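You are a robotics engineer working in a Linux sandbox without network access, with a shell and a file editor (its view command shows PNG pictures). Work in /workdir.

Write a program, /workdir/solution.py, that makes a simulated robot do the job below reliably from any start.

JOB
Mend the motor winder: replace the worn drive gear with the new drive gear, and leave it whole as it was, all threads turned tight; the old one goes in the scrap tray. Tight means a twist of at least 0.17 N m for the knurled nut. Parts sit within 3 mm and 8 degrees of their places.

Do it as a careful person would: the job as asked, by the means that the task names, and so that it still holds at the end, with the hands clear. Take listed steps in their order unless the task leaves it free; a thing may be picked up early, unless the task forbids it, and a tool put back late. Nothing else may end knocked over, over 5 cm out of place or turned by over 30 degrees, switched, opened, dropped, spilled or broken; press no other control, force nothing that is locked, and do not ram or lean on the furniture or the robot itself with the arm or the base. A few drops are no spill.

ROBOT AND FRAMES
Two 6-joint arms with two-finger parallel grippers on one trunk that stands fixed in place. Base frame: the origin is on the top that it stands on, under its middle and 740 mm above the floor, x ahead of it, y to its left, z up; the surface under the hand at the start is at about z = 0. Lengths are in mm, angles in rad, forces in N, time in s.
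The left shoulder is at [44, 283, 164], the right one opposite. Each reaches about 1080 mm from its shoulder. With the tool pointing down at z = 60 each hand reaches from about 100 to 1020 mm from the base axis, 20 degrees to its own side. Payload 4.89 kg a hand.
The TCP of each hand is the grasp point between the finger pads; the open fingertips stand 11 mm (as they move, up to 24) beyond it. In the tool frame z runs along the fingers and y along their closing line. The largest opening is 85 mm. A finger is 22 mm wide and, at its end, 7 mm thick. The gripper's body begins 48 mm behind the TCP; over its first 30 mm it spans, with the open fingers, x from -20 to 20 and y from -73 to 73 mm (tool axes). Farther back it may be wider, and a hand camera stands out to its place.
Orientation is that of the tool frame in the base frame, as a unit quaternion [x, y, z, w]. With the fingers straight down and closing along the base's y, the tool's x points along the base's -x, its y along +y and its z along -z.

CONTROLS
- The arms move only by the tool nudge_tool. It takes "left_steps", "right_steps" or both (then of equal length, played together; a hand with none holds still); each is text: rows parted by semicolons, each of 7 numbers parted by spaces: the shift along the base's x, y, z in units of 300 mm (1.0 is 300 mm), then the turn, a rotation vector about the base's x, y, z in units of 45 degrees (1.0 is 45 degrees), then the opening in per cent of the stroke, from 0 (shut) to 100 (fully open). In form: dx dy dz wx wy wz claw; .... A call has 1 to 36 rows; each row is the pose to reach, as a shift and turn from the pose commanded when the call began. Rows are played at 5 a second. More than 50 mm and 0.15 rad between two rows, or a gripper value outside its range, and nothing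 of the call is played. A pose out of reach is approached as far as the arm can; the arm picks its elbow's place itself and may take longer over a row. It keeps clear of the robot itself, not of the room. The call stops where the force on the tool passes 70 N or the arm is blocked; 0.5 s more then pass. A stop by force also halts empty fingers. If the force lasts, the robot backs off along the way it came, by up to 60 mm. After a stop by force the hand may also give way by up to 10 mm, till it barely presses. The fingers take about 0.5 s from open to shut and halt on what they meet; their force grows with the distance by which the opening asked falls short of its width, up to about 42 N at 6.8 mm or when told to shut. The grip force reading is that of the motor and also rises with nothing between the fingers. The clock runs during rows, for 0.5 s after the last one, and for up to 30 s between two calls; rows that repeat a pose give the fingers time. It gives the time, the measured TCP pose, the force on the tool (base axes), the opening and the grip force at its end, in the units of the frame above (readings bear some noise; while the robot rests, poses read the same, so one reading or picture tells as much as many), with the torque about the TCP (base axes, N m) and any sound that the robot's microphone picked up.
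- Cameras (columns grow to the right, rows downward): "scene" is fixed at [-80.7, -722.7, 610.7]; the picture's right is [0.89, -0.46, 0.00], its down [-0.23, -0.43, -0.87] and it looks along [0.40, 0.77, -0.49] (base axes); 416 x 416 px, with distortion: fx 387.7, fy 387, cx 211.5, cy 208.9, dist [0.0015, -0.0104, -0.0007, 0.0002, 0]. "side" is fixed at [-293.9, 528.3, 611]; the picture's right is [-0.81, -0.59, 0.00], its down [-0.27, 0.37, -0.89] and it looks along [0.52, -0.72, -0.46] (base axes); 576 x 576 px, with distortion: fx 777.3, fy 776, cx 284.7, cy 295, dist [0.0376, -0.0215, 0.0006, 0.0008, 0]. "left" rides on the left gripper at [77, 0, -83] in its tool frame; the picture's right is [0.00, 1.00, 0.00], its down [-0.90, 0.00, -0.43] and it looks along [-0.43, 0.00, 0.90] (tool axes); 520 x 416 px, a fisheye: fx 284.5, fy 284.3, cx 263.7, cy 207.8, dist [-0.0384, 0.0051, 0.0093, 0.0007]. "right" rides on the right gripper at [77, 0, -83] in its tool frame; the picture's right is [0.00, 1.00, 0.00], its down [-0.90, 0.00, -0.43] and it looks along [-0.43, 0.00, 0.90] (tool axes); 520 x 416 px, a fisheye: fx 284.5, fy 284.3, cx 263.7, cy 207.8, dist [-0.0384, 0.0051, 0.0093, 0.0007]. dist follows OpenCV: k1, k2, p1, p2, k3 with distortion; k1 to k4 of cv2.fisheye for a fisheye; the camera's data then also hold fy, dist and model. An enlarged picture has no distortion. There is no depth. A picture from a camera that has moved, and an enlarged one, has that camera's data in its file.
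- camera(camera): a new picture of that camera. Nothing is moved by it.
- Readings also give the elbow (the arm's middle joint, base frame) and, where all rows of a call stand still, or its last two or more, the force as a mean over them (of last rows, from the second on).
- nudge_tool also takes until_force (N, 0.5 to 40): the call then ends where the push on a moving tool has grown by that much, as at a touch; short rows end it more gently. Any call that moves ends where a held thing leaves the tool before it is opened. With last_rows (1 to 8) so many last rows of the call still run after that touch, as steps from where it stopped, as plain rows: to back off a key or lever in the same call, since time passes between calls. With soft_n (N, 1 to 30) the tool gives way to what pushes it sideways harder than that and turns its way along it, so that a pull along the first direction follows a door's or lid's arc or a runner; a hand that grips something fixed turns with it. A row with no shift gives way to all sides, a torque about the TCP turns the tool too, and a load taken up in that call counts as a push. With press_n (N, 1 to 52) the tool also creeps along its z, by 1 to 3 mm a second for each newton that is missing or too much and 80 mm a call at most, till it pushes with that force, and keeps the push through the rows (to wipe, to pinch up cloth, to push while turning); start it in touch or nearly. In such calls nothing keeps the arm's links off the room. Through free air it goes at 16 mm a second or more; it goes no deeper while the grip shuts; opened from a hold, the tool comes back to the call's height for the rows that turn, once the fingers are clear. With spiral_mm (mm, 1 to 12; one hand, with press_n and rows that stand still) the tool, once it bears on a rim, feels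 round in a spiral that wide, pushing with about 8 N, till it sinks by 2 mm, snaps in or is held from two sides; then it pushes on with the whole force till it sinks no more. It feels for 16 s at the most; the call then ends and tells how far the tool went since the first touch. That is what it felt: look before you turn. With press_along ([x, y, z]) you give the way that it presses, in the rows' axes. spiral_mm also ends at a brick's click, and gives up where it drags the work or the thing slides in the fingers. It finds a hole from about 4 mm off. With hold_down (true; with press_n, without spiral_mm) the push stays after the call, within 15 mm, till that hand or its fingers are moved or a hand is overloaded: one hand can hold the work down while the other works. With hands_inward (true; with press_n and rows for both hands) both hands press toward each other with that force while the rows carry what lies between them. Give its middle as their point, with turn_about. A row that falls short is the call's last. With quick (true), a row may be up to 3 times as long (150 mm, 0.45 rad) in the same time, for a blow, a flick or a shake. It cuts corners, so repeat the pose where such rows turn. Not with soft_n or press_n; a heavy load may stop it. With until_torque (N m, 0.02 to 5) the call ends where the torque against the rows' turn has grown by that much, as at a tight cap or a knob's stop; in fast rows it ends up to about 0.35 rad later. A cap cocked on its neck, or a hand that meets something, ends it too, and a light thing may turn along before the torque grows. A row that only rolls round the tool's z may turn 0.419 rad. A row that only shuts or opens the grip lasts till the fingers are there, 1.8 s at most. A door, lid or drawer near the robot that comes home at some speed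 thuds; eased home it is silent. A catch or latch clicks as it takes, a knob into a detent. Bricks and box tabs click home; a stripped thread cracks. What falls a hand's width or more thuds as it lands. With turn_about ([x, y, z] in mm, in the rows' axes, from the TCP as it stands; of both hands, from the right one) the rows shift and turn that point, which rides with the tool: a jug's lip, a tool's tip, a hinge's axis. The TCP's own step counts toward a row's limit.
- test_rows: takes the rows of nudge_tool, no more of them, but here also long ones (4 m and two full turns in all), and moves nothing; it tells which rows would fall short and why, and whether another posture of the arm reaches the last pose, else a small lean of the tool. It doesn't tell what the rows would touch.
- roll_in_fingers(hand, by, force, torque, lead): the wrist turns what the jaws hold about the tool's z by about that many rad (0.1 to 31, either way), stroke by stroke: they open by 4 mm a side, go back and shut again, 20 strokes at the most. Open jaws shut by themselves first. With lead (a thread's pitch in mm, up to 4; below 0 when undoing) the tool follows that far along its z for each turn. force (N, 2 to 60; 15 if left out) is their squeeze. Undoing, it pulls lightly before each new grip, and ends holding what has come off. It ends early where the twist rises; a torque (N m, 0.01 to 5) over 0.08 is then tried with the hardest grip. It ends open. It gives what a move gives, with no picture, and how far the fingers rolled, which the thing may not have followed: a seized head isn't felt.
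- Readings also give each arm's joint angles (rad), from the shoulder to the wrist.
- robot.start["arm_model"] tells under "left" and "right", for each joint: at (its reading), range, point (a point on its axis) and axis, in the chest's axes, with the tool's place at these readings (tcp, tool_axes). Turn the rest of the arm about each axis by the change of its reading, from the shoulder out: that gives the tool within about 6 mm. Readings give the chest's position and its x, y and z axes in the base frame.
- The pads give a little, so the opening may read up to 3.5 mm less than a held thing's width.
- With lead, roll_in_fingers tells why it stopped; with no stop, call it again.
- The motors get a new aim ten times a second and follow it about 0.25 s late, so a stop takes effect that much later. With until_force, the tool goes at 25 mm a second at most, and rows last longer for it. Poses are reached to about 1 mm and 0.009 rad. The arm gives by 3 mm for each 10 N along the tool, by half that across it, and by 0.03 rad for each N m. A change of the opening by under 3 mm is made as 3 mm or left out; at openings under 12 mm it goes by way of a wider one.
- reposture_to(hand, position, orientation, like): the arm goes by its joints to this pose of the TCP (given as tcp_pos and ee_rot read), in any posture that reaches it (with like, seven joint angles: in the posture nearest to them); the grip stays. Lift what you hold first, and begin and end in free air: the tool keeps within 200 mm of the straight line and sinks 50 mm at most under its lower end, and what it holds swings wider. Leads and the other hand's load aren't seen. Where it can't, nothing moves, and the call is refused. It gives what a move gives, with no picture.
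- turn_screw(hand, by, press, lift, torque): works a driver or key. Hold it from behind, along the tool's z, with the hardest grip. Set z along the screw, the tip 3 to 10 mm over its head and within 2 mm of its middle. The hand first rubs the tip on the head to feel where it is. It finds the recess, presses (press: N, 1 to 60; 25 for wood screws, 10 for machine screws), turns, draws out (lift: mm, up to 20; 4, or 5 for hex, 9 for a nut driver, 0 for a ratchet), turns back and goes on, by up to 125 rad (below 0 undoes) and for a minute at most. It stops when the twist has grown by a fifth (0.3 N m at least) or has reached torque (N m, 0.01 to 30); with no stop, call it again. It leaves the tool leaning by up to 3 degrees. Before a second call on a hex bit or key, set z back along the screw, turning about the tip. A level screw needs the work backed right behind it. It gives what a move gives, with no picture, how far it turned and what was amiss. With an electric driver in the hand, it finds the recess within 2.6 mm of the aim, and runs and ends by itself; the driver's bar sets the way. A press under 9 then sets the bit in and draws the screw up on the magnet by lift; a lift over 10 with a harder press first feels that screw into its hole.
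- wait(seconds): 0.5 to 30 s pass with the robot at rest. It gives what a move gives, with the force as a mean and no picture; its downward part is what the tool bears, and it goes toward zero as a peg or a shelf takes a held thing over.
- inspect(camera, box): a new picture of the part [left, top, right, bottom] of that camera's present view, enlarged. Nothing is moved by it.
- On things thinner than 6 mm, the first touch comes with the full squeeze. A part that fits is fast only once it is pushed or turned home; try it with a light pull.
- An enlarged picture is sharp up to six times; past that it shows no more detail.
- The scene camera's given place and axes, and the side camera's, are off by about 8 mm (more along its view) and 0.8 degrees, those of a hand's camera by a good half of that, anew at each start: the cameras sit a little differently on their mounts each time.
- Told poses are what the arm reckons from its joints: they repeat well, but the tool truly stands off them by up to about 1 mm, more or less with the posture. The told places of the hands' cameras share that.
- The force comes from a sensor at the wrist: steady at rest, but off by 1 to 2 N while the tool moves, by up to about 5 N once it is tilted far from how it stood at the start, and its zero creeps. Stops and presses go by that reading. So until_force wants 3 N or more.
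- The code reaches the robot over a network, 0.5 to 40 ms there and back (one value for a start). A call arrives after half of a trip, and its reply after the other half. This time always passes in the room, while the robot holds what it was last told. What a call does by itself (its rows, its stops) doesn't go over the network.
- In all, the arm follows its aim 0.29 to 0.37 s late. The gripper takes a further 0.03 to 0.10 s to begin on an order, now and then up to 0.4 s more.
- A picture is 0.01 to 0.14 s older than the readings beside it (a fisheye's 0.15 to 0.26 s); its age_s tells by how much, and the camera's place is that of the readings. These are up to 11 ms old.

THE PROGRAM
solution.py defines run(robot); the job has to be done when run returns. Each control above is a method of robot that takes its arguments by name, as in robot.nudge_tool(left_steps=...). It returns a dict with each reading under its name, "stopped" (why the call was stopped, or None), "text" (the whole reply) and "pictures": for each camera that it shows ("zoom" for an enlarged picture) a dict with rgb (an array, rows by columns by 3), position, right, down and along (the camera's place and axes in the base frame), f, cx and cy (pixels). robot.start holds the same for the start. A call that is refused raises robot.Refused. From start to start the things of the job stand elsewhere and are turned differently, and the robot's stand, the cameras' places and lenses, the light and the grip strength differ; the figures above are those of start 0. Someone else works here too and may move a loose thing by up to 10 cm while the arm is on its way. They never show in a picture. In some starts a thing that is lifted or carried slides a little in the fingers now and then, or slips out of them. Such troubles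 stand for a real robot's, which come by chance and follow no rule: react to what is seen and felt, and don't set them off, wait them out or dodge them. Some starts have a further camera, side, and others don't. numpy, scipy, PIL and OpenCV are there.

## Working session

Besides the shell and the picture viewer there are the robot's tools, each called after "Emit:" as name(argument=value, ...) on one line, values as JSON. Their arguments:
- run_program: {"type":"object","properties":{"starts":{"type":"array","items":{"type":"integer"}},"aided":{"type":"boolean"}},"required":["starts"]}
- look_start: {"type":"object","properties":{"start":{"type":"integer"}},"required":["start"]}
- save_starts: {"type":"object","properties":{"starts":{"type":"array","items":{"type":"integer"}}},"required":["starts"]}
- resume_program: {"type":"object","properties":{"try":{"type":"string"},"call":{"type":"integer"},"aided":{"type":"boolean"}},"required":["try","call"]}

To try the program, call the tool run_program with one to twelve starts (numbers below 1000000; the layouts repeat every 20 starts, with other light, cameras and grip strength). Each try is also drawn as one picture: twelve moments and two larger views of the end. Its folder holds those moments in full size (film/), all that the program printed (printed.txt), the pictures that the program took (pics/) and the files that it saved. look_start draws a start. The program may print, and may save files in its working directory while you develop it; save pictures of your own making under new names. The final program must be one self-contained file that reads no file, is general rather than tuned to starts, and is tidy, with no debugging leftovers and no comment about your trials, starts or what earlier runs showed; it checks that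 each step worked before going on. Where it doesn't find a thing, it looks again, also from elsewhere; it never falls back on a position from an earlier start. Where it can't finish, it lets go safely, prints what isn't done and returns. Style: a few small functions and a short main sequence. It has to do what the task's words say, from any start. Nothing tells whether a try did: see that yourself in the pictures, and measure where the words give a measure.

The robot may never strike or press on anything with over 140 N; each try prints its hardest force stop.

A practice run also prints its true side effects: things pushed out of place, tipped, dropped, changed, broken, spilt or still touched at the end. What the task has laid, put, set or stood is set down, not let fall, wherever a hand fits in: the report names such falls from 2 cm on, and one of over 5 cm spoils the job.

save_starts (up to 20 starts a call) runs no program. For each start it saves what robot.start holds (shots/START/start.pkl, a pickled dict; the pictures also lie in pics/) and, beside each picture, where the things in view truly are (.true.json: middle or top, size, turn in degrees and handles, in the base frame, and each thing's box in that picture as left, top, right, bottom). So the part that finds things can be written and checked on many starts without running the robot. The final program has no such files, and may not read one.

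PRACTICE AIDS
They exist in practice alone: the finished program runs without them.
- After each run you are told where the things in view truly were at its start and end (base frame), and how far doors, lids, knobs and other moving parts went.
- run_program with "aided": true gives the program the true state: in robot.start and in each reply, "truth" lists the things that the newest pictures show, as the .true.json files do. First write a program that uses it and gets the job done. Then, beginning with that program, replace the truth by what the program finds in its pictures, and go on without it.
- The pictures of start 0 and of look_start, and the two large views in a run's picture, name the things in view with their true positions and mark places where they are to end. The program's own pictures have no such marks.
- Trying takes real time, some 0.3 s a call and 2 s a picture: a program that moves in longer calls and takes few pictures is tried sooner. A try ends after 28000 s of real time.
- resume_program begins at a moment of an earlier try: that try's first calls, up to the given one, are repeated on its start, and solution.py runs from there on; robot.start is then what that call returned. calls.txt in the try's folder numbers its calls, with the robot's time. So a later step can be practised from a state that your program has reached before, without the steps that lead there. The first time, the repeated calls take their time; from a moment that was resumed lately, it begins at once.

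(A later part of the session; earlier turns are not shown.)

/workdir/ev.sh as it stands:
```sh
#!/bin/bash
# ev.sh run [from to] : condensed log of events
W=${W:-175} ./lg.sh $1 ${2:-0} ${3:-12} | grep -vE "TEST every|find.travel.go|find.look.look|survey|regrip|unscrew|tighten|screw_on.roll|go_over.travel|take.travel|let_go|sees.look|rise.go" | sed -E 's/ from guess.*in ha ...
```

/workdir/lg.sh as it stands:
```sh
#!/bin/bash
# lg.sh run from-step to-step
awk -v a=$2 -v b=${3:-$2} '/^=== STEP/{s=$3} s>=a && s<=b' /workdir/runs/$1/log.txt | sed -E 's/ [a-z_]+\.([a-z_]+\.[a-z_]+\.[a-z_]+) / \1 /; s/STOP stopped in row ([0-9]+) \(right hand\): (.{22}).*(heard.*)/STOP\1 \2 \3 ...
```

```bash
cd /workdir; W=150 ./ev.sh 039_start316 4 4 | grep -v "PIC" | cut -c1-150 | head -30; W=150 ./ev.sh 039_start316 7 7 | grep -E "CHOSE|FOUND|shut|FIT|approach" | cut -c1-140 | head -42
```

```text
=== STEP 4 park cover after call 236 cpu 1
    CHOSE of 16 273.2 178.8 131.1 y110.0 t(0.0 0.0) w 24.1 room 45.7 lean 0
    FIT COVER 0.10 265.2 163.9 100.0 y25.2 t(-0.0 0.0)  ih -11.7 12.1 -80.9 y-84.8 t(-0.2 -0.0)
    FIND cover last 280.0 160.0 100.0 y20.0 t(0.0 0.0)
    FOUND cover [244.5 102.3  14.5] tilt 99 cpu 143
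    CHOSE of 10 261.6 71.6 43.6 y115.3 t(-9.0 -0.0) w 4.7 room 4.7 lean 90
    FIT COVER 0.29 252.9 106.0 16.0 y25.3 t(0.0 -99.0)  ih 34.7 5.4 -134.5 y-90.2 t(0.0 -90.4)
    CHOSE of 10 261.7 71.5 43.6 y115.3 t(-9.0 -0.0) w 4.7 room 4.6 lean 90
285 take.approach.feel t584 255.3 67.9 93.4 y115.1 t(-8.8 0.1) F[-0.2,-0.9,0.4] Tz 0.02 op 18.9   
286 take.approach.feel t586 257.9 70.1 65.3 y115.1 t(-8.8 0.1) F[0.0,-0.7,0.0] Tz 0.02 op 18.9   
    FIT COVER 0.24 252.9 106.2 16.0 y25.3 t(0.0 -99.0)  ih 34.5 -3.2 -50.4 y-89.8 t(0.0 -90.3)
289 take.approach.feel t590 259.9 70.2 57.1 y115.4 t(-9.2 -0.1) F[-0.3,-1.0,0.1] Tz 0.03 op 18.9   
290 take.approach.feel t592 261.9 72.0 43.9 y115.5 t(-9.2 -0.1) F[0.1,-1.3,0.3] Tz 0.03 op 18.9   
291 shut_on.shut.open t593 262.0 72.0 43.7 y115.3 t(-9.2 -0.3) F[0.1,-1.2,0.5] Tz 0.03 op 4.8   
292 take.feel t596 262.2 71.9 68.9 y115.4 t(-9.2 -0.1) F[-0.3,-0.7,-0.6] Tz -0.01 op 4.8   
295 set_down.travel.go t600 307.0 167.5 149.5 y120.1 t(-0.3 -0.0) F[0.3,-0.7,-0.9] Tz -0.01 op 4.8   
296 park.set_down.feel t605 308.4 168.6 56.4 y120.1 t(0.2 -0.1) F[0.0,-0.6,-0.9] Tz 0.0 op 4.8   
297 park.set_down.feel t607 308.4 168.1 43.8 y120.1 t(0.2 -0.1) F[0.1,-0.5,0.5] Tz 0.03 op 4.8  STOP8  
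298 set_down.release.open t608 308.4 168.0 43.8 y120.1 t(0.2 -0.1) F[-0.1,-0.8,0.0] Tz 0.01 op 16.8   
    FIND cover last 292.3 199.0 0.0 y30.0 t(0.0 0.0)
    FOUND cover [278.5 191.6  14.4] tilt 110 cpu 178
    CHOSE of 9 256.4 201.8 30.9 y30.5 t(0.0 -10.0) w 24.1 room 19.3 lean 100
    FIT COVER 0.53 285.8 195.4 17.6 y30.4 t(0.0 -110.0)  ih 7.1 -20.0 -136.3 y-0.2 t(-0.1 -99.8)
    CHOSE of 9 256.3 201.3 30.9 y30.4 t(0.0 -10.0) w 24.1 room 18.9 lean 100
375 take.approach.feel t740 249.1 197.2 79.3 y30.5 t(-0.0 -10.1) F[0.1,-0.7,0.2] Tz 0.04 op 38.1   
376 take.approach.feel t742 253.2 199.2 53.1 y30.0 t(0.3 -9.7) F[0.3,-0.4,0.8] Tz 0.02 op 38.1   
    FIT COVER 0.51 285.8 195.2 17.6 y30.4 t(0.0 -110.0)  ih 19.9 -19.9 -39.5 y0.4 t(-0.1 -100.3)
379 take.approach.feel t746 254.1 200.1 44.7 y30.5 t(-0.0 -10.1) F[0.2,-0.6,0.6] Tz 0.02 op 38.1   
380 take.approach.feel t748 255.8 201.0 30.6 y30.5 t(-0.0 -10.1) F[0.3,-0.4,0.2] Tz 0.04 op 38.1   
381 shut_on.shut.open t750 255.7 201.1 30.8 y30.5 t(-0.0 -10.1) F[0.2,-0.2,1.0] Tz 0.02 op 28.0   
    FOUND cover [280.  189.7  14.4] tilt 110 cpu 217
    CHOSE of 9 257.9 199.8 30.9 y30.9 t(0.0 -10.0) w 24.1 room 20.2 lean 100
    FIT COVER 0.53 287.5 193.8 17.6 y30.9 t(0.0 -110.0)  ih 7.3 -21.2 -136.1 y-0.4 t(-0.3 -100.1)
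    CHOSE of 9 257.9 199.4 30.9 y30.9 t(0.0 -10.0) w 24.1 room 20.2 lean 100
402 take.approach.feel t806 250.7 195.7 80.1 y30.7 t(-0.2 -9.8) F[0.3,-0.5,0.5] Tz 0.05 op 38.1   
403 take.approach.feel t808 254.5 196.6 51.9 y30.7 t(-0.2 -9.8) F[0.2,-0.7,0.5] Tz 0.03 op 38.1   
    FIT COVER 0.51 287.1 193.8 17.6 y30.9 t(0.0 -110.0)  ih 20.3 -19.0 -38.4 y0.1 t(0.1 -100.2)
406 take.approach.feel t812 255.2 198.0 45.1 y31.1 t(0.1 -9.9) F[0.0,-0.7,0.9] Tz 0.03 op 38.1   
407 take.approach.feel t814 257.0 199.8 30.8 y31.1 t(0.1 -9.9) F[0.2,-0.8,0.4] Tz 0.02 op 38.1   
408 shut_on.shut.open t815 256.9 199.8 31.0 y31.1 t(0.1 -9.9) F[-0.1,-0.7,1.0] Tz 0.01 op 28.0   
    FOUND cover [281.7 188.6  14.4] tilt 110 cpu 255
    CHOSE of 9 259.6 198.6 30.9 y31.0 t(0.0 -10.0) w 24.1 room 21.5 lean 100
    FIT COVER 0.54 289.0 192.7 17.6 y31.0 t(0.0 -110.0)  ih 7.3 -20.7 -135.4 y-0.0 t(-0.3 -100.0)
    CHOSE of 9 259.4 198.2 30.9 y31.0 t(0.0 -10.0) w 24.1 room 21.1 lean 100
429 take.approach.feel t873 252.1 193.9 80.2 y31.2 t(-0.1 -10.2) F[0.3,-1.0,0.3] Tz 0.05 op 38.1   
430 take.approach.feel t875 256.3 195.8 52.4 y31.1 t(0.1 -9.7) F[-0.1,-1.0,0.3] Tz 0.04 op 38.1   
    FIT COVER 0.49 288.6 192.4 17.6 y31.1 t(0.0 -110.0)  ih 19.7 -19.6 -38.6 y-0.1 t(-0.0 -100.2)
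433 take.approach.feel t879 257.0 196.8 45.6 y30.8 t(0.2 -10.2) F[-0.2,-0.9,0.4] Tz 0.04 op 38.1   
434 take.approach.feel t882 258.9 197.7 30.9 y31.2 t(0.2 -10.2) F[0.0,-0.7,0.5] Tz 0.07 op 38.1   
435 shut_on.shut.open t882 258.9 197.7 31.0 y31.2 t(0.2 -10.1) F[-0.6,-0.9,0.8] Tz 0.06 op 28.0   
    FOUND cover [283.2 186.7  14.4] tilt 110 cpu 295
    CHOSE of 9 284.5 178.2 43.4 y121.3 t(-20.0 -0.0) w 4.7 room 13.3 lean 90
    FIT COVER 0.54 291.3 191.2 17.6 y31.3 t(0.0 -110.0)  ih 7.1 17.9 -134.1 y-89.8 t(0.0 -90.0)
    CHOSE of 9 285.2 178.2 43.4 y121.3 t(-20.0 -0.0) w 4.7 room 12.5 lean 90
456 take.approach.feel t938 271.3 169.4 90.2 y121.1 t(-20.0 -0.0) F[-0.1,-1.7,0.5] Tz 0.09 op 18.9   
457 take.approach.feel t940 279.0 174.6 63.9 y121.1 t(-20.1 0.0) F[-0.3,-1.6,0.7] Tz 0.07 op 18.9   
    FIT COVER 0.63 291.3 191.0 17.6 y31.2 t(0.0 -110.0)  ih 7.8 -2.1 -50.0 y-89.9 t(-0.0 -90.0)
460 take.approach.feel t944 280.6 175.3 56.8 y121.7 t(-20.0 0.1) F[-0.1,-1.3,0.6] Tz 0.05 op 18.9   
461 take.approach.feel t946 285.2 177.9 43.5 y121.0 t(-20.0 0.1) F[-0.3,-1.3,1.0] Tz 0.05 op 18.9   
462 shut_on.shut.open t948 285.2 177.9 43.5 y121.0 t(-20.0 0.1) F[0.0,-0.9,1.5] Tz 0.05 op 4.8   
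    FOUND cover [283.3 200.5  14.4] tilt 110 cpu 335
    CHOSE of 12 269.2 220.2 30.9 y1.0 t(0.0 -10.0) w 24.1 room 7.9 lean 100
    FIT COVER 0.50 291.4 199.9 17.6 y1.1 t(0.0 -110.0)  ih 7.4 -22.2 -135.4 y0.2 t(-0.4 -99.9)
```

```bash
cd /workdir && cat mk.sh && wc -l a_vision.py b_job.py && grep -n "24.1" -n a_vision.py b_job.py && cat b_job.py
```

```text
#!/bin/bash
# mk.sh [run step [last]]
cd /workdir; cat a_vision.py b_job.py > core.py; cat core.py tail.py > solution.py
if [ -n "$2" ]; then echo "_RESUME = ('$1', $2); _LAST = ${3:-None}" >> solution.py; grep "=== STEP $2 " runs/$1/log.txt; else echo "_RESUME = None; _LAST = ${1:-None}" >> solution.py; fi
python -c "import ast;ast.parse(open('solution.py').read())"
  423 a_vision.py
  722 b_job.py
 1145 total
b_job.py:334:    grips = (Grip(pose(0, 20, 12, 90), 180, 24.1, ANY_LEAN), *PLATE_GRIPS, *END_GRIPS.values(), *EDGE_GRIPS,
b_job.py:335:             Grip(pose(0, 20, 12), 180, 24.1))


# ---------------------------------------------------------------- the hand

class Trouble(Exception):
    """A step did not work."""


def told_pose(reply, side="right"):
    T = pose(*reply[side + "_tcp_pos"])
    T[:3, :3] = Rotation.from_quat(reply[side + "_ee_rot"]).as_matrix() * [-1, 1, -1]
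    return T


def camera_pose(picture):
    T = pose(*picture["position"])
    T[:3, :3] = Rotation.from_matrix(np.c_[picture["right"], picture["down"], picture["along"]]).as_matrix()
    return T


def steps(a, b, length=45, least=1):
    """Rows that lead straight from pose a to pose b, the wrist rolling within its range."""
    start, end = (np.r_[T[:3, 3], rotvec(pose(yaw=-heading(T)) @ T), heading(T)] for T in (a, b))
    way = end - start
    count = max(least, int(max(norm(way[:3]) / length, (norm(way[3:6]) + np.radians(abs(way[6]))) / 0.14)) + 1)
    return [[*(v - start)[:3], *np.degrees(rotvec(pose(yaw=v[6]) @ motion(v[:6]) @ inv(a)))]
            for v in np.linspace(start, end, count + 1)[1:]]


def text(rows, opening):
    """Rows of a shift (mm) and a turn (degrees) in the robot's own units."""
    return ";".join(" ".join(f"{v:.5f}" for v in [*np.divide(row, [300] * 3 + [45] * 3), min(opening, 85) / 0.85])
                    for row in rows)


def tips(width):
    """How far the fingertips stand beyond the TCP at that opening."""
    return np.sqrt(57 ** 2 - (width / 2 - 5.5) ** 2) - 33.5


def hull(width):
    """Points all over the hand, its camera and the wrist, as the fingers close on that width."""
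    side = np.r_[grid(5.5, 11, 5.5, 22) + [0, 8, 22], grid(14, 14, 14, 14) + [0, 19, 38]] + [0, width / 2, -tips(width)]
    slices = ((0, 20, 73, 45), (0, 38, 45, 90), (-77, 24, 24, 60), (0, 50, 50, 170), (0, 60, 60, 260))
    body = [grid(0.5, 1, 1) * [hx, hy, 0] + [x, 0, z] for x, hx, hy, z in slices]
    return np.concatenate([side, side * [1, -1, 1], *body])


STILL = [[0] * 6]
CARRY_HEIGHT = 150


class Hand:
    """The right hand with its camera."""

    def __init__(self, robot):
        self.robot, self.reply, self.opening, self.laden = robot, robot.start, 85, False
        self.lens = robot.start["pictures"]["right"]
        self.told_camera = inv(told_pose(robot.start)) @ camera_pose(self.lens)
        self.mounting = Mounting(self.told_camera, np.eye(4))

    @property
    def pose(self):
        return self.mounting.tool(told_pose(self.reply))

    @property
    def twist(self):
        return self.reply["right_torque"][2]

    def play(self, rows, **options):
        """Play the rows and tell whether something stopped them."""
        self.reply = self.robot.nudge_tool(right_steps=text(rows, self.opening), **options)
        if self.laden and (self.reply["right_opening"] < 3 or "left the tool" in (self.reply["stopped"] or "")):
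            self.laden = False
            raise Trouble("the part slipped out of the fingers")
        return bool(self.reply["stopped"])

    def go(self, goal):
        rows = steps(self.pose, goal)
        if len(rows) > 36:
            self.play(rows[:len(rows) // 2])
            rows = steps(self.pose, goal)
        if self.play(rows) or norm((self.pose - goal)[:3, 3]) > 5:
            raise Trouble("the hand did not get to its place")

    def rise(self):
        if self.pose[2, 3] < CARRY_HEIGHT - 5:
            self.go(raised(self.pose, CARRY_HEIGHT))

    def travel(self, goal):
        """Go over everything to a place above the goal."""
        self.rise()
        self.go(raised(goal, max(goal[2, 3], CARRY_HEIGHT)))

    def feel(self, goal, force=4):
        """Move gently toward the goal and tell whether the hand met something."""
        return self.play(steps(self.pose, goal, 4.5, 9)[:36], until_force=force)

    def approach(self, goal, *distances):
        """Go gently to each of the distances behind the goal."""
        for T in (goal @ pose(z=distance) for distance in distances):
            if self.feel(T, 8) or norm((self.pose - T)[:3, 3]) > 4:
                raise Trouble("the hand met something on its way down")

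    def roll(self, angle, sink=0, **options):
        angles = np.linspace(0, angle, int(abs(angle) / 23.5) + 2)[not sink:]
        return self.play([[0, 0, -sink, 0, 0, a] for a in angles], **options)

    def open(self, opening):
        self.opening, self.laden = opening, False
        self.play(STILL)

    def shut(self, width):
        self.open(0)
        self.laden = self.reply["right_opening"] >= 3
        if abs(self.reply["right_opening"] - width) > 3.5:
            raise Trouble("the fingers did not shut on the part")
        return self.reply["right_opening"]

    def let_go(self):
        """Lower whatever is held till it bears, open the fingers and draw back."""
        if self.laden:
            self.feel(raised(self.pose, 10))
        if self.opening == 0:
            self.open(self.reply["right_opening"] + 14)
        if self.pose[2, 3] < CARRY_HEIGHT - 25:
            self.play(steps(self.pose, self.pose @ pose(z=25)))
        self.rise()

    def reaches(self, goal):
        """Whether the arm can come down to the goal, straight and along the fingers."""
        near = goal @ pose(z=50)
        rows = steps(self.pose, raised(near, CARRY_HEIGHT), 100)[-1::-4][::-1]
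        rows += [steps(self.pose, T)[-1] for T in (near, goal, raised(goal, CARRY_HEIGHT))]
        return "every row is in reach" in self.robot.test_rows(right_steps=text(rows, self.opening))["text"]

    def look(self, point, radius):
        """An enlarged picture of what lies within the radius of the point."""
        self.play(STILL)
        ray = apply(inv(self.pose @ self.mounting.camera), point)
        angle = np.arctan2(norm(ray[:2]), ray[2])
        middle = self.lens["f"] * angle * ray[:2] / norm(ray[:2]) + [self.lens["cx"], self.lens["cy"]]
        half = np.clip(self.lens["f"] * np.arctan(radius / norm(ray)), 44, 200)
        middle = np.clip(middle, half, np.array(self.lens["rgb"].shape[1::-1]) - half)
        region = [int(v) for v in (*(middle - half), *(middle + half))]
        picture = self.robot.inspect(camera="right", box=region)["pictures"]["zoom"]
        told = camera_pose(picture) @ inv(self.told_camera)
        told[:3, 3] = self.reply["right_tcp_pos"]
        return View(picture, point, told, self.reply["right_opening"], self.mounting)


# ---------------------------------------------------------------- the things on the table

ANY_LEAN = tuple(range(-180, 180, 10))


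@dataclass(eq=False)
class Grip:
    """A point to grip a part at; the fingers close along the frame's y axis, or turned by steps about its z."""
    frame: np.ndarray
    step: float
    width: float
    leans: tuple = tuple(lean for lean in ANY_LEAN if abs(lean) > 40)

    def hold(self, yaw=0, lean=0, aside=0, past=4):
        """The hand's pose in the part's frame, with the fingertips so far past the point."""
        return self.frame @ pose(yaw=yaw) @ leaning(lean) @ pose(aside, 0, tips(self.width) - past)


@dataclass(eq=False)
class Thing:
    name: str
    shape: Shape
    symmetry: float             # the turn after which it looks the same
    sure: float                 # the agreement from which it counts as seen
    grips: tuple = ()           # the first is for fitting it, the others for setting it upright
    rolls: tuple = (0,)         # the ways it can lie, as leans about the last grip's closing line
    entry: float = 0            # how far it slides on to its seat
    yaw: float = 90             # the hand's heading at the seat
    pose: np.ndarray = None
    seat: np.ndarray = None

    @property
    def outline(self):
        return BLANK if self.shape is GEAR else self.shape

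    @property
    def middle(self):
        return apply(self.pose, self.shape.middle)

    @property
    def seated(self):
        off = inv(self.seat) @ self.pose
        return tilt(off) < 8 and norm(off[:2, 3]) < 4 and -3 < off[2, 3] < self.entry

    def foot(self, T):
        return apply(T, self.shape.points)[:, 2].min()

    def distance(self, points):
        """How far the points are from the thing, at least."""
        local = apply(inv(self.pose), points)
        near, distance = norm(local, axis=-1) < self.shape.size + 80, np.full(local.shape[:-1], 99.0)
        distance[near] = np.min([(local[near] @ s[:, :3].T + s[:, 3]).max(1) for s in self.shape.solids], axis=0)
        return distance

    def guesses(self, views, place, span, count):
        """Rough poses near the place, so many for each way the thing can lie."""
        for roll in self.rolls:
            T = leaning(roll) @ inv(self.grips[-1].frame) if roll else np.eye(4)
            T = pose(*(place - apply(T, self.shape.middle))[:2], span[2] - self.foot(T)) @ T
            symmetry = 360 if roll % 180 else self.symmetry
            yield from itertools.islice(search(views, self.outline, T, symmetry, span), count)

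    def sightings(self, views):
        """Poses at which a survey may show the thing, the likeliest first."""
        found = [track([view], self.shape, T, STANDING, 5)
                 for view in views for T in self.guesses([view], view.aim, (180, 120, 0), 3)]
        return [T for _, T in sorted(found, key=lambda fit: -fit[0])]

    def fits(self, views, place):
        """Poses at which close views clearly show the thing, the best first; flat on the table is the likeliest."""
        flat, found = list(self.guesses(views, place, (32, 32, 0), 4)), []
        for T in self.guesses(views, place, (32, 32, 40), 2):
            for shape, blur in ((self.outline, coarseness(self.outline)), (self.shape, 1.6), (self.shape, 0.9)):
                T = settle(views, shape, T, blur)
            found.append((1, *track(views, self.shape, T, FREE, 1)))
            flat += [pose(*T[:2, 3], 0, heading(T))] * bool(tilt(T) < 10 and T[2, 3] < 5)
        found += [(1.15, *track(views, self.shape, T, STANDING, 3)) for T in flat]
        found = [(odds * sum(view.explained(self.shape.at(T)) for view in views), share, T)
                 for odds, share, T in found if share > 0.8 * self.sure and self.foot(T) > -2.5]
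        found.sort(key=lambda fit: -fit[0] * np.sqrt(fit[1]))
        return [T for merit, _, T in found if merit > 400 + 11 * self.shape.size]

    def holds(self):
        """Poses of the hand that take the part as it lies, each with its grip and its lean against the part."""
        for grip in self.grips:
            points, up = hull(grip.width), (self.pose @ grip.frame)[2]
            level = np.degrees(np.arctan2(up[1], up[0])) if grip.step < 180 and tilt(self.pose) > 30 else 0
            leans = [lean for lean in grip.leans if not (lean and self.seated)]
            for lean, yaw in itertools.product(leans, level + np.arange(0, 360, grip.step)):
                for past, aside in itertools.product((4, 2), (0, 4, -4, 8, -8)) if lean else [(4, 0)]:
                    goal = self.pose @ grip.hold(yaw, lean, aside, past)
                    if not handy(goal):
                        break
                    if apply(goal, points)[:, 2].min() > 0.5 < self.distance(apply(goal, points)).min():
                        yield goal, grip, lean
                        break


def handy(T):
    """Whether the wrist can take that attitude close to the table."""
    return -95 < heading(T) < 190 and -0.65 < T[2, 0] < 0.55 and abs(T[2, 1]) < 0.45 and T[2, 2] > 0


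ROBOT_PARTS = [(0, 0, 190), (44, 283, 260), (44, -283, 240)]     # trunk and shoulders: x, y and a berth


class Table:
    """Tells how much room is left by the known things and by whatever else the pictures show."""

    def __init__(self, views, things):
        self.things = things
        sheet = (grid(2, 210, 340) + [230, 0, 0]).reshape(341, 211, 3)
        contrast = np.ma.median(np.ma.masked_invalid([view.contrast(sheet) for view in views]), axis=0).filled(1)
        patches = ndimage.label(ndimage.binary_opening(contrast < 0.08, iterations=2))[0]
        free = patches == np.bincount(patches[patches > 0]).argmax()
        known = [planes - [0, 0, 0, 8] for thing in things for planes in thing.shape.at(thing.pose).solids]
        free |= ~views[0].open_to(sheet.reshape(-1, 3), known).reshape(free.shape)
        for x, y, distance in ROBOT_PARTS:
            free &= norm(sheet - [x, y, 0], axis=2) > distance / 2
        free = np.pad(free, 60)
        self.free = 2 * (ndimage.distance_transform_edt(free) - ndimage.distance_transform_edt(~free))

    def room(self, points, without):
        """The least room round each set of points; unknown things count as higher the wider they are."""
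        cells = [(points[..., 1] + 460) / 2, (points[..., 0] + 100) / 2]
        room = ndimage.map_coordinates(self.free, cells, order=1, cval=-130) + np.maximum(points[..., 2] - 40, 0) / 2
        for thing in self.things:
            if thing not in without:
                room = np.minimum(room, thing.distance(points))
        return room.min(-1)

    def spots(self, part, points, yaws, hand):
        """Frames on the table with room for the points, the roomiest and nearest to the hand first."""
        shifts, ranked, offered = grid(12, 150, 260) + [260, 0, 0], [], []
        points = points[np.unique(points // 14, axis=0, return_index=True)[1]]
        way = norm(shifts[:, :2] - hand[:2, 3], axis=1)
        for x, y, distance in ROBOT_PARTS:
            way += 3 * np.maximum(distance - norm(shifts - [x, y, 0], axis=1), 0)
        for yaw in yaws:
            room = self.room(apply(pose(yaw=yaw), points) + shifts[:, None], [part])
            cost = way + abs(yaw - np.clip(heading(hand), 0, 120)) / 2 + 0.6 * np.maximum(35 - room, 0) ** 2
            ranked += [(cost[i], pose(*shifts[i], yaw)) for i in np.flatnonzero(room > 3)]
        for _, spot in sorted(ranked, key=lambda entry: entry[0]):
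            if len(offered) < 40 and all(norm((spot - other)[:3, 3]) > 35 for other in offered):
                offered.append(spot)
                yield spot


# ---------------------------------------------------------------- the job

OVERLOOKS = [pose(265, 10, 400) @ leaning(12), pose(250, -70, 370) @ leaning(8), pose(330, 60, 380) @ leaning(18)]
TILES = [[220, -170, 0], [220, 20, 0], [220, 200, 0]]
STROKE = (-105, 195)            # the headings between which the wrist turns a nut
PITCH = 1.0
THREAD = 5.5                    # how far a nut rises before it is free
< truncated lines 318-420 >
... be fitted."""
        part.pose = self.hand.pose @ self.held
        view = self.hand.look(part.middle, part.shape.size + 8)
        share, found = track([view], part.shape, view.tool @ self.held, FREE, 6)
        if share > part.sure:
            part.pose, self.held = found, inv(view.tool) @ found
        return share > part.sure and tilt(self.held) < 7

    def places(self, thing):
        """Where to seek a thing: where it was last, where surveys may show it, and on the winder."""
        yield thing.middle
        for overlook, shift in zip(OVERLOOKS, ([0, 0, 0], [40, -150, 0], [170, 0, 0])):
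            for T in thing.sightings(self.survey(overlook, [*np.add(TILES, shift), thing.middle * [1, 1, 0]]))[:5]:
                yield apply(T, thing.shape.middle)
            yield from apply(self.winder.pose, grid(55, 0, 55))

    def find(self, thing):
        """Search for a thing that is not where it was, however it may lie."""
        twins = [other.middle for other in self.table.things if other.shape is thing.shape and other is not thing]
        seen = []
        for place in self.places(thing):
            if any(norm((place - other)[:2]) < 22 for other in seen):
                continue
            seen.append(place)
            views = []
            for yaw in (0, 90, 180):
                self.hand.travel(pose(*np.clip(place[:2], [130, -150], [330, 110]), 230, yaw))
                views.append(self.look(thing, [*place[:2], 30], 45))
            for T in thing.fits(views, place):
                if all(norm(apply(T, thing.shape.middle) - twin) > thing.shape.size for twin in twins):
                    thing.pose = T
                    return
        raise Trouble(f"the {thing.name} was not found")

    # ---- taking up and laying down

    def room(self, goal, grip, without):
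        return self.table.room(apply(goal, hull(grip.width)), without)

    def choose(self, options, without, yaw=80):
        """The handiest of the options (a pose of the hand, its grip and a cost) that has room and is in reach."""
        def cost(option):
            goal, grip, own = option
            room = self.room(goal, grip, without)
            failed = sum(norm((T - goal)[:3, 3]) < 15 and norm(rotvec(inv(T) @ goal)) < 0.3 for T in self.tried)
            return own + abs(heading(goal) - yaw) + 15 * max(12 - room, 0) + 1000 * (room < 1) + 300 * failed

        for goal, grip, _ in sorted(options, key=cost)[:80]:
            if self.hand.reaches(goal):
                return goal, grip
        raise Trouble("the place is out of reach")

    def go_over(self, part):
        """Choose a hold and go above it; a part that lies is taken so that it can be set down most nearly upright."""
        def cost(lean):
            return 100 * bool(lean) + abs(lean) + 3 * abs(lean - np.clip(lean, *LEANS)) + 300 * (lean == 180)

        options = [(goal, grip, cost(lean) + 1.5 * tilt(goal)) for goal, grip, lean in part.holds()]
        goal, self.grip = self.choose(options, [part], part.yaw if part.seated else 80)
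        self.hand.opening = self.grip.width + 14
        self.hand.travel(goal @ pose(z=50))
        return inv(part.pose) @ goal

    def shut_on(self, part, on_flats):
        """Shut the fingers; on a nut's corners, try again a little further round, the way that has room."""
        hand = self.hand
        for tries_left in (2, 1, 0) if on_flats else (0,):
            self.held = inv(hand.pose) @ part.pose
            if hand.shut(self.grip.width) < self.grip.width or not tries_left:
                break
            hand.open(self.grip.width + 10)
            turned = [part.pose @ pose(yaw=yaw) @ inv(self.held) for yaw in (15, -15)]
            roomy = [T for T in turned if self.room(T, self.grip, [part]) > 3]
            hand.go(min(roomy, key=lambda T: abs(heading(T) - 45), default=hand.pose))
        self.held = inv(hand.pose) @ part.pose

    def take(self, part):
        """Come down on the part, looking at it on the way, grip it and lift it."""
        hand = self.hand
        hand.travel(pose(*self.winder.pose[:3, 3], np.clip(heading(hand.pose), -90, 180)))
        self.go_over(part)
        self.expect(part, 40, 12)
        if part.shape is GEAR and tilt(part.pose) < 5 and not part.seated:
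            part.pose = squared(self.view, part.pose)
        hold = self.go_over(part)
        self.tried.append(part.pose @ hold)
        hand.approach(part.pose @ hold, 50, 22)
        self.expect(part)
        hand.approach(part.pose @ hold, 14, 0)
        self.shut_on(part, part.shape is NUT and tilt(hold) < 5)
        if part.seated and abs((part.pose - part.seat)[2, 3]) < 1.5:
            part.seat[:] = pose(*part.pose[:2, 3], part.seat[2, 3], heading(part.pose))
        if part.seated and part.shape is NUT:
            self.unscrew(part)
        elif hand.feel(pose(z=part.entry + 3) @ hand.pose, 12):
            raise Trouble(f"the {part.name} does not come free")
        self.tried = []
        hand.rise()

    def release(self, part, T, floor=0):
        """Let go of the part at the pose T, and see how it has come to rest."""
        part.pose = pose(*T[:2, 3], floor, heading(T))
        self.hand.open(self.grip.width + 12)
        self.hand.let_go()
        if tilt(T) > 20 or not self.sees(part, 30, 12):
            self.find(part)

    def set_down(self, part, goal, floor, tolerance=6):
        """Lower the hand to the goal, and let go if the part bears within the tolerance of there."""
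        hand = self.hand
        hand.travel(goal)
        bears = hand.feel(pose(z=10) @ goal) or hand.feel(pose(z=-8) @ goal)
        if not bears or (hand.pose - goal)[2, 3] > tolerance:
            hand.rise()
            return False
        self.release(part, goal @ self.held, floor)
        return True

    def turn_over(self, part, side):
        """Stand the cover on its far end, just past upright, and lower it on an arc; it swivels in the fingers."""
        hand, pivot, length = self.hand, apply(self.held, [0, 64, 2]), 146
        arc = [pose(side * 1.03 * length * (np.cos(angle) - 1), 0, length * np.sin(angle))
               @ leaning(side * (tilt(self.held) - 75) * np.degrees(angle) / 75) @ pose(*-pivot)
               for angle in np.radians(np.linspace(75, 6, 36))]
        flat = pose(-64 * side, 0, 0, -90 * side)
        points = [apply(flat, part.shape.points), *(apply(T, hull(self.grip.width)) for T in arc[::7])]
        for spot in self.table.spots(part, np.concatenate(points), (60, 90, 120), hand.pose):
            if hand.reaches(spot @ arc[0]) and hand.reaches(spot @ arc[-1]):
                for T in raised(hand.pose, 280), raised(spot @ arc[0], 280), pose(z=6) @ spot @ arc[0]:
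                    hand.go(T)
                hand.play([steps(hand.pose, spot @ T)[-1] for T in arc])
                self.release(part, spot @ flat)
                return True
        raise Trouble(f"there is no room to turn the {part.name} over")

    def park(self, part):
        """Lay the held part down as upright as may be. One that hangs askew bears early, and is let go at last."""
        hand, held, side = self.hand, self.held, -np.sign(self.held[0, 1])
        if self.grip in END_GRIPS.values():
            return self.turn_over(part, side)
        lean, holds = np.clip(np.degrees(np.arctan2(-held[0, 2], held[2, 2])), *LEANS), [np.eye(4)]
        if self.grip in PLATE_GRIPS:
            lean, holds = 0, [held @ END_GRIPS[side].hold(lean=150 * side), *holds]
        elif self.grip in EDGE_GRIPS:
            lean = 0
        points = np.concatenate([apply(held, part.shape.points), *(apply(T, hull(self.grip.width)) for T in holds)])
        attitude = pose(z=-apply(leaning(lean), points)[:, 2].min()) @ leaning(lean)
        spots = self.table.spots(part, apply(attitude, points), range(0, 181 if lean < 40 else 91, 30), hand.pose)
        spots = (spot for spot in spots if all(hand.reaches(spot @ attitude @ T) for T in holds))
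        for spot, tolerance in zip(spots, (6, 20, 45, 90)):
            if self.set_down(part, spot @ attitude, 0, tolerance):
                return True
        raise Trouble(f"there is no place for the {part.name}")

    def in_tray(self, part):
        return norm((self.tray.middle - part.middle)[:2]) < 36 and part.foot(part.pose) < 8

    def scrap(self, part):
        hand, tray = self.hand, self.tray
        for _ in range(3):
            goals = [pose(*tray.pose[:2, 3], 46, yaw) @ leaning(lean)
                     for yaw in range(-90, 181, 45) for lean in (0, -12, 12, -24, 24)]
            hand.travel(self.choose([(T, self.grip, 5 * tilt(T)) for T in goals], [part, tray])[0])
            if not self.sits_well(part):
                return False
            if not self.sees(tray, 40, 30):
                self.find(tray)
            elif self.set_down(part, pose(*(tray.pose - part.pose)[:2, 3], 4 - part.foot(part.pose)) @ hand.pose, 4):
                if self.sees(tray, 40, 30) and self.in_tray(part):
                    return True
                raise Trouble(f"the {part.name} is not in the tray")
        return False

    # ---- at the winder

    def put_on(self, part, depth=0):
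        """Thread the held part on to its seat, or to within the depth of it; tells whether that worked."""
        hand = self.hand
        seats = [pose(z=depth) @ part.seat @ pose(yaw=a) for a in np.arange(0, 360, part.symmetry)]
        seat = min(seats, key=lambda seat: abs(heading(seat @ inv(self.held)) - part.yaw))

        def height():
            return (hand.pose @ self.held - seat)[2, 3]

        for attempt in range(4):
            hand.travel(seat @ inv(self.held))
            if not self.sits_well(part):
                return False
            if not hand.feel(pose(z=part.entry - depth + 4) @ seat @ inv(self.held), 6):
                hand.feel(pose(z=-4) @ seat @ inv(self.held), 6)
            if height() > 2 and self.sits_well(part) and attempt and height() > 2:
                hand.play(STILL * 2, press_n=8, spiral_mm=2, press_along=[0, 0, -1])
            if abs(height()) < 2.5:
                part.pose = seat
                hand.open(self.grip.width + 10)
                return True
            hand.feel(pose(z=part.entry) @ hand.pose, 15)
        return False

    def regrip(self, part, yaw, height, on_flats=False):
        """Take a nut anew with the wrist turned back to the yaw."""
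        hand = self.hand
        if hand.laden:
            hand.open(self.grip.width + 10)
        hand.roll(yaw - heading(hand.pose))
        part.pose = pose(*part.seat[:2, 3], part.seat[2, 3] + height, yaw - 15)
        hand.go(part.pose @ part.grips[0].hold())
        self.shut_on(part, on_flats)

    def unscrew(self, part):
        hand, height = self.hand, (part.pose - part.seat)[2, 3]
        for _ in range(12):
            turn = STROKE[1] - heading(hand.pose)
            hand.roll(turn)
            height += PITCH * turn / 360
            if height > THREAD + 0.7 and not hand.feel(pose(z=part.entry) @ hand.pose, 6):
                return
            self.regrip(part, STROKE[0], min(height, THREAD + 0.5), height > THREAD - 0.2)
        raise Trouble(f"the {part.name} does not come off")

    def screw_on(self, part):
        hand, height = self.hand, THREAD
        if not self.put_on(part, height):
            return False
        for _ in range(14):
            self.regrip(part, STROKE[1], max(height, 0))
            if hand.roll(STROKE[0] - heading(hand.pose), 0.8 * (height > 1), until_torque=0.12):
                if height > 2:
                    raise Trouble(f"the {part.name} jams on its thread")
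                if self.tighten():
                    part.pose = part.seat.copy()
                    hand.open(self.grip.width + 10)
                    return True
            height -= PITCH * (STROKE[1] - heading(hand.pose)) / 360
        raise Trouble(f"the {part.name} does not get tight")

    def tighten(self):
        """Turn on in small steps, and tell whether the twist has held at the mark for two of them."""
        hand, before = self.hand, 0
        for _ in range(20):
            if heading(hand.pose) < STROKE[0]:
                break
            hand.roll(-4)
            if min(before, hand.twist) > TIGHT:
                return True
            before = hand.twist
        return False

    def fit(self, part):
        """Put the held part back on the winder and look that it sits there."""
        if not (self.screw_on if part.shape is NUT else self.put_on)(part):
            return False
        self.hand.let_go()
        self.expect(part)
        return True

    # ---- whole steps

    def bring(self, part, deliver):
        """Take the part from wherever it is and deliver it. If it is held awry, lay it down; if it is lost, seek it."""
        for _ in range(8):
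            try:
                self.take(part)
                if tilt(self.held) < 7 and deliver(part):
                    return
                self.park(part)
                if deliver == self.park:
                    return
            except Trouble as trouble:
                print(f"Trying again: {trouble}.")
                if self.hand.opening == 0:
                    part.pose = self.hand.pose @ self.held
                self.hand.let_go()
                self.find(part)
        raise Trouble(f"the {part.name} could not be brought to its place")

    def check_tray(self):
        """Look that the worn gear is still in the tray."""
        for thing in (self.tray, self.worn):
            self.hand.travel(pose(*np.clip(thing.pose[:2, 3], [130, -150], [330, 110]), 230, 90))
            if not self.sees(thing, 40, 12):
                self.find(thing)
        if not self.in_tray(self.worn):
            self.bring(self.worn, self.scrap)

    def withdraw(self):
        self.hand.let_go()
        self.hand.travel(OVERLOOKS[0])


def plan(job):
    """The steps of the job, each with its words. The parts go back in reverse, so each has the room it had before."""
    parts = [job.crank, *job.nuts, job.cover]
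    off = [(f"take off the {part.name}", job.bring, part, job.park) for part in parts]
    on = [(f"fit the {part.name}", job.bring, part, job.fit) for part in (job.new, *parts[::-1])]
    return [("find the things", job.prepare), *off, ("scrap the worn gear", job.bring, job.worn, job.scrap), *on,
            ("check the scrap tray", job.check_tray)]


def run(robot):
    job = Job(robot)
    todo = plan(job)
    try:
        while todo:
            _, step, *arguments = todo[0]
            step(*arguments)
            todo.pop(0)
        print("The winder is mended and the worn gear is in the scrap tray.")
    except (Trouble, robot.Refused) as trouble:
        print(f"Stopped: {trouble}. Not done: {', '.join(words for words, *_ in todo)}.")
    try:
        job.withdraw()
    except (Trouble, robot.Refused) as trouble:
        print(f"The hand could not be drawn back: {trouble}.")
```

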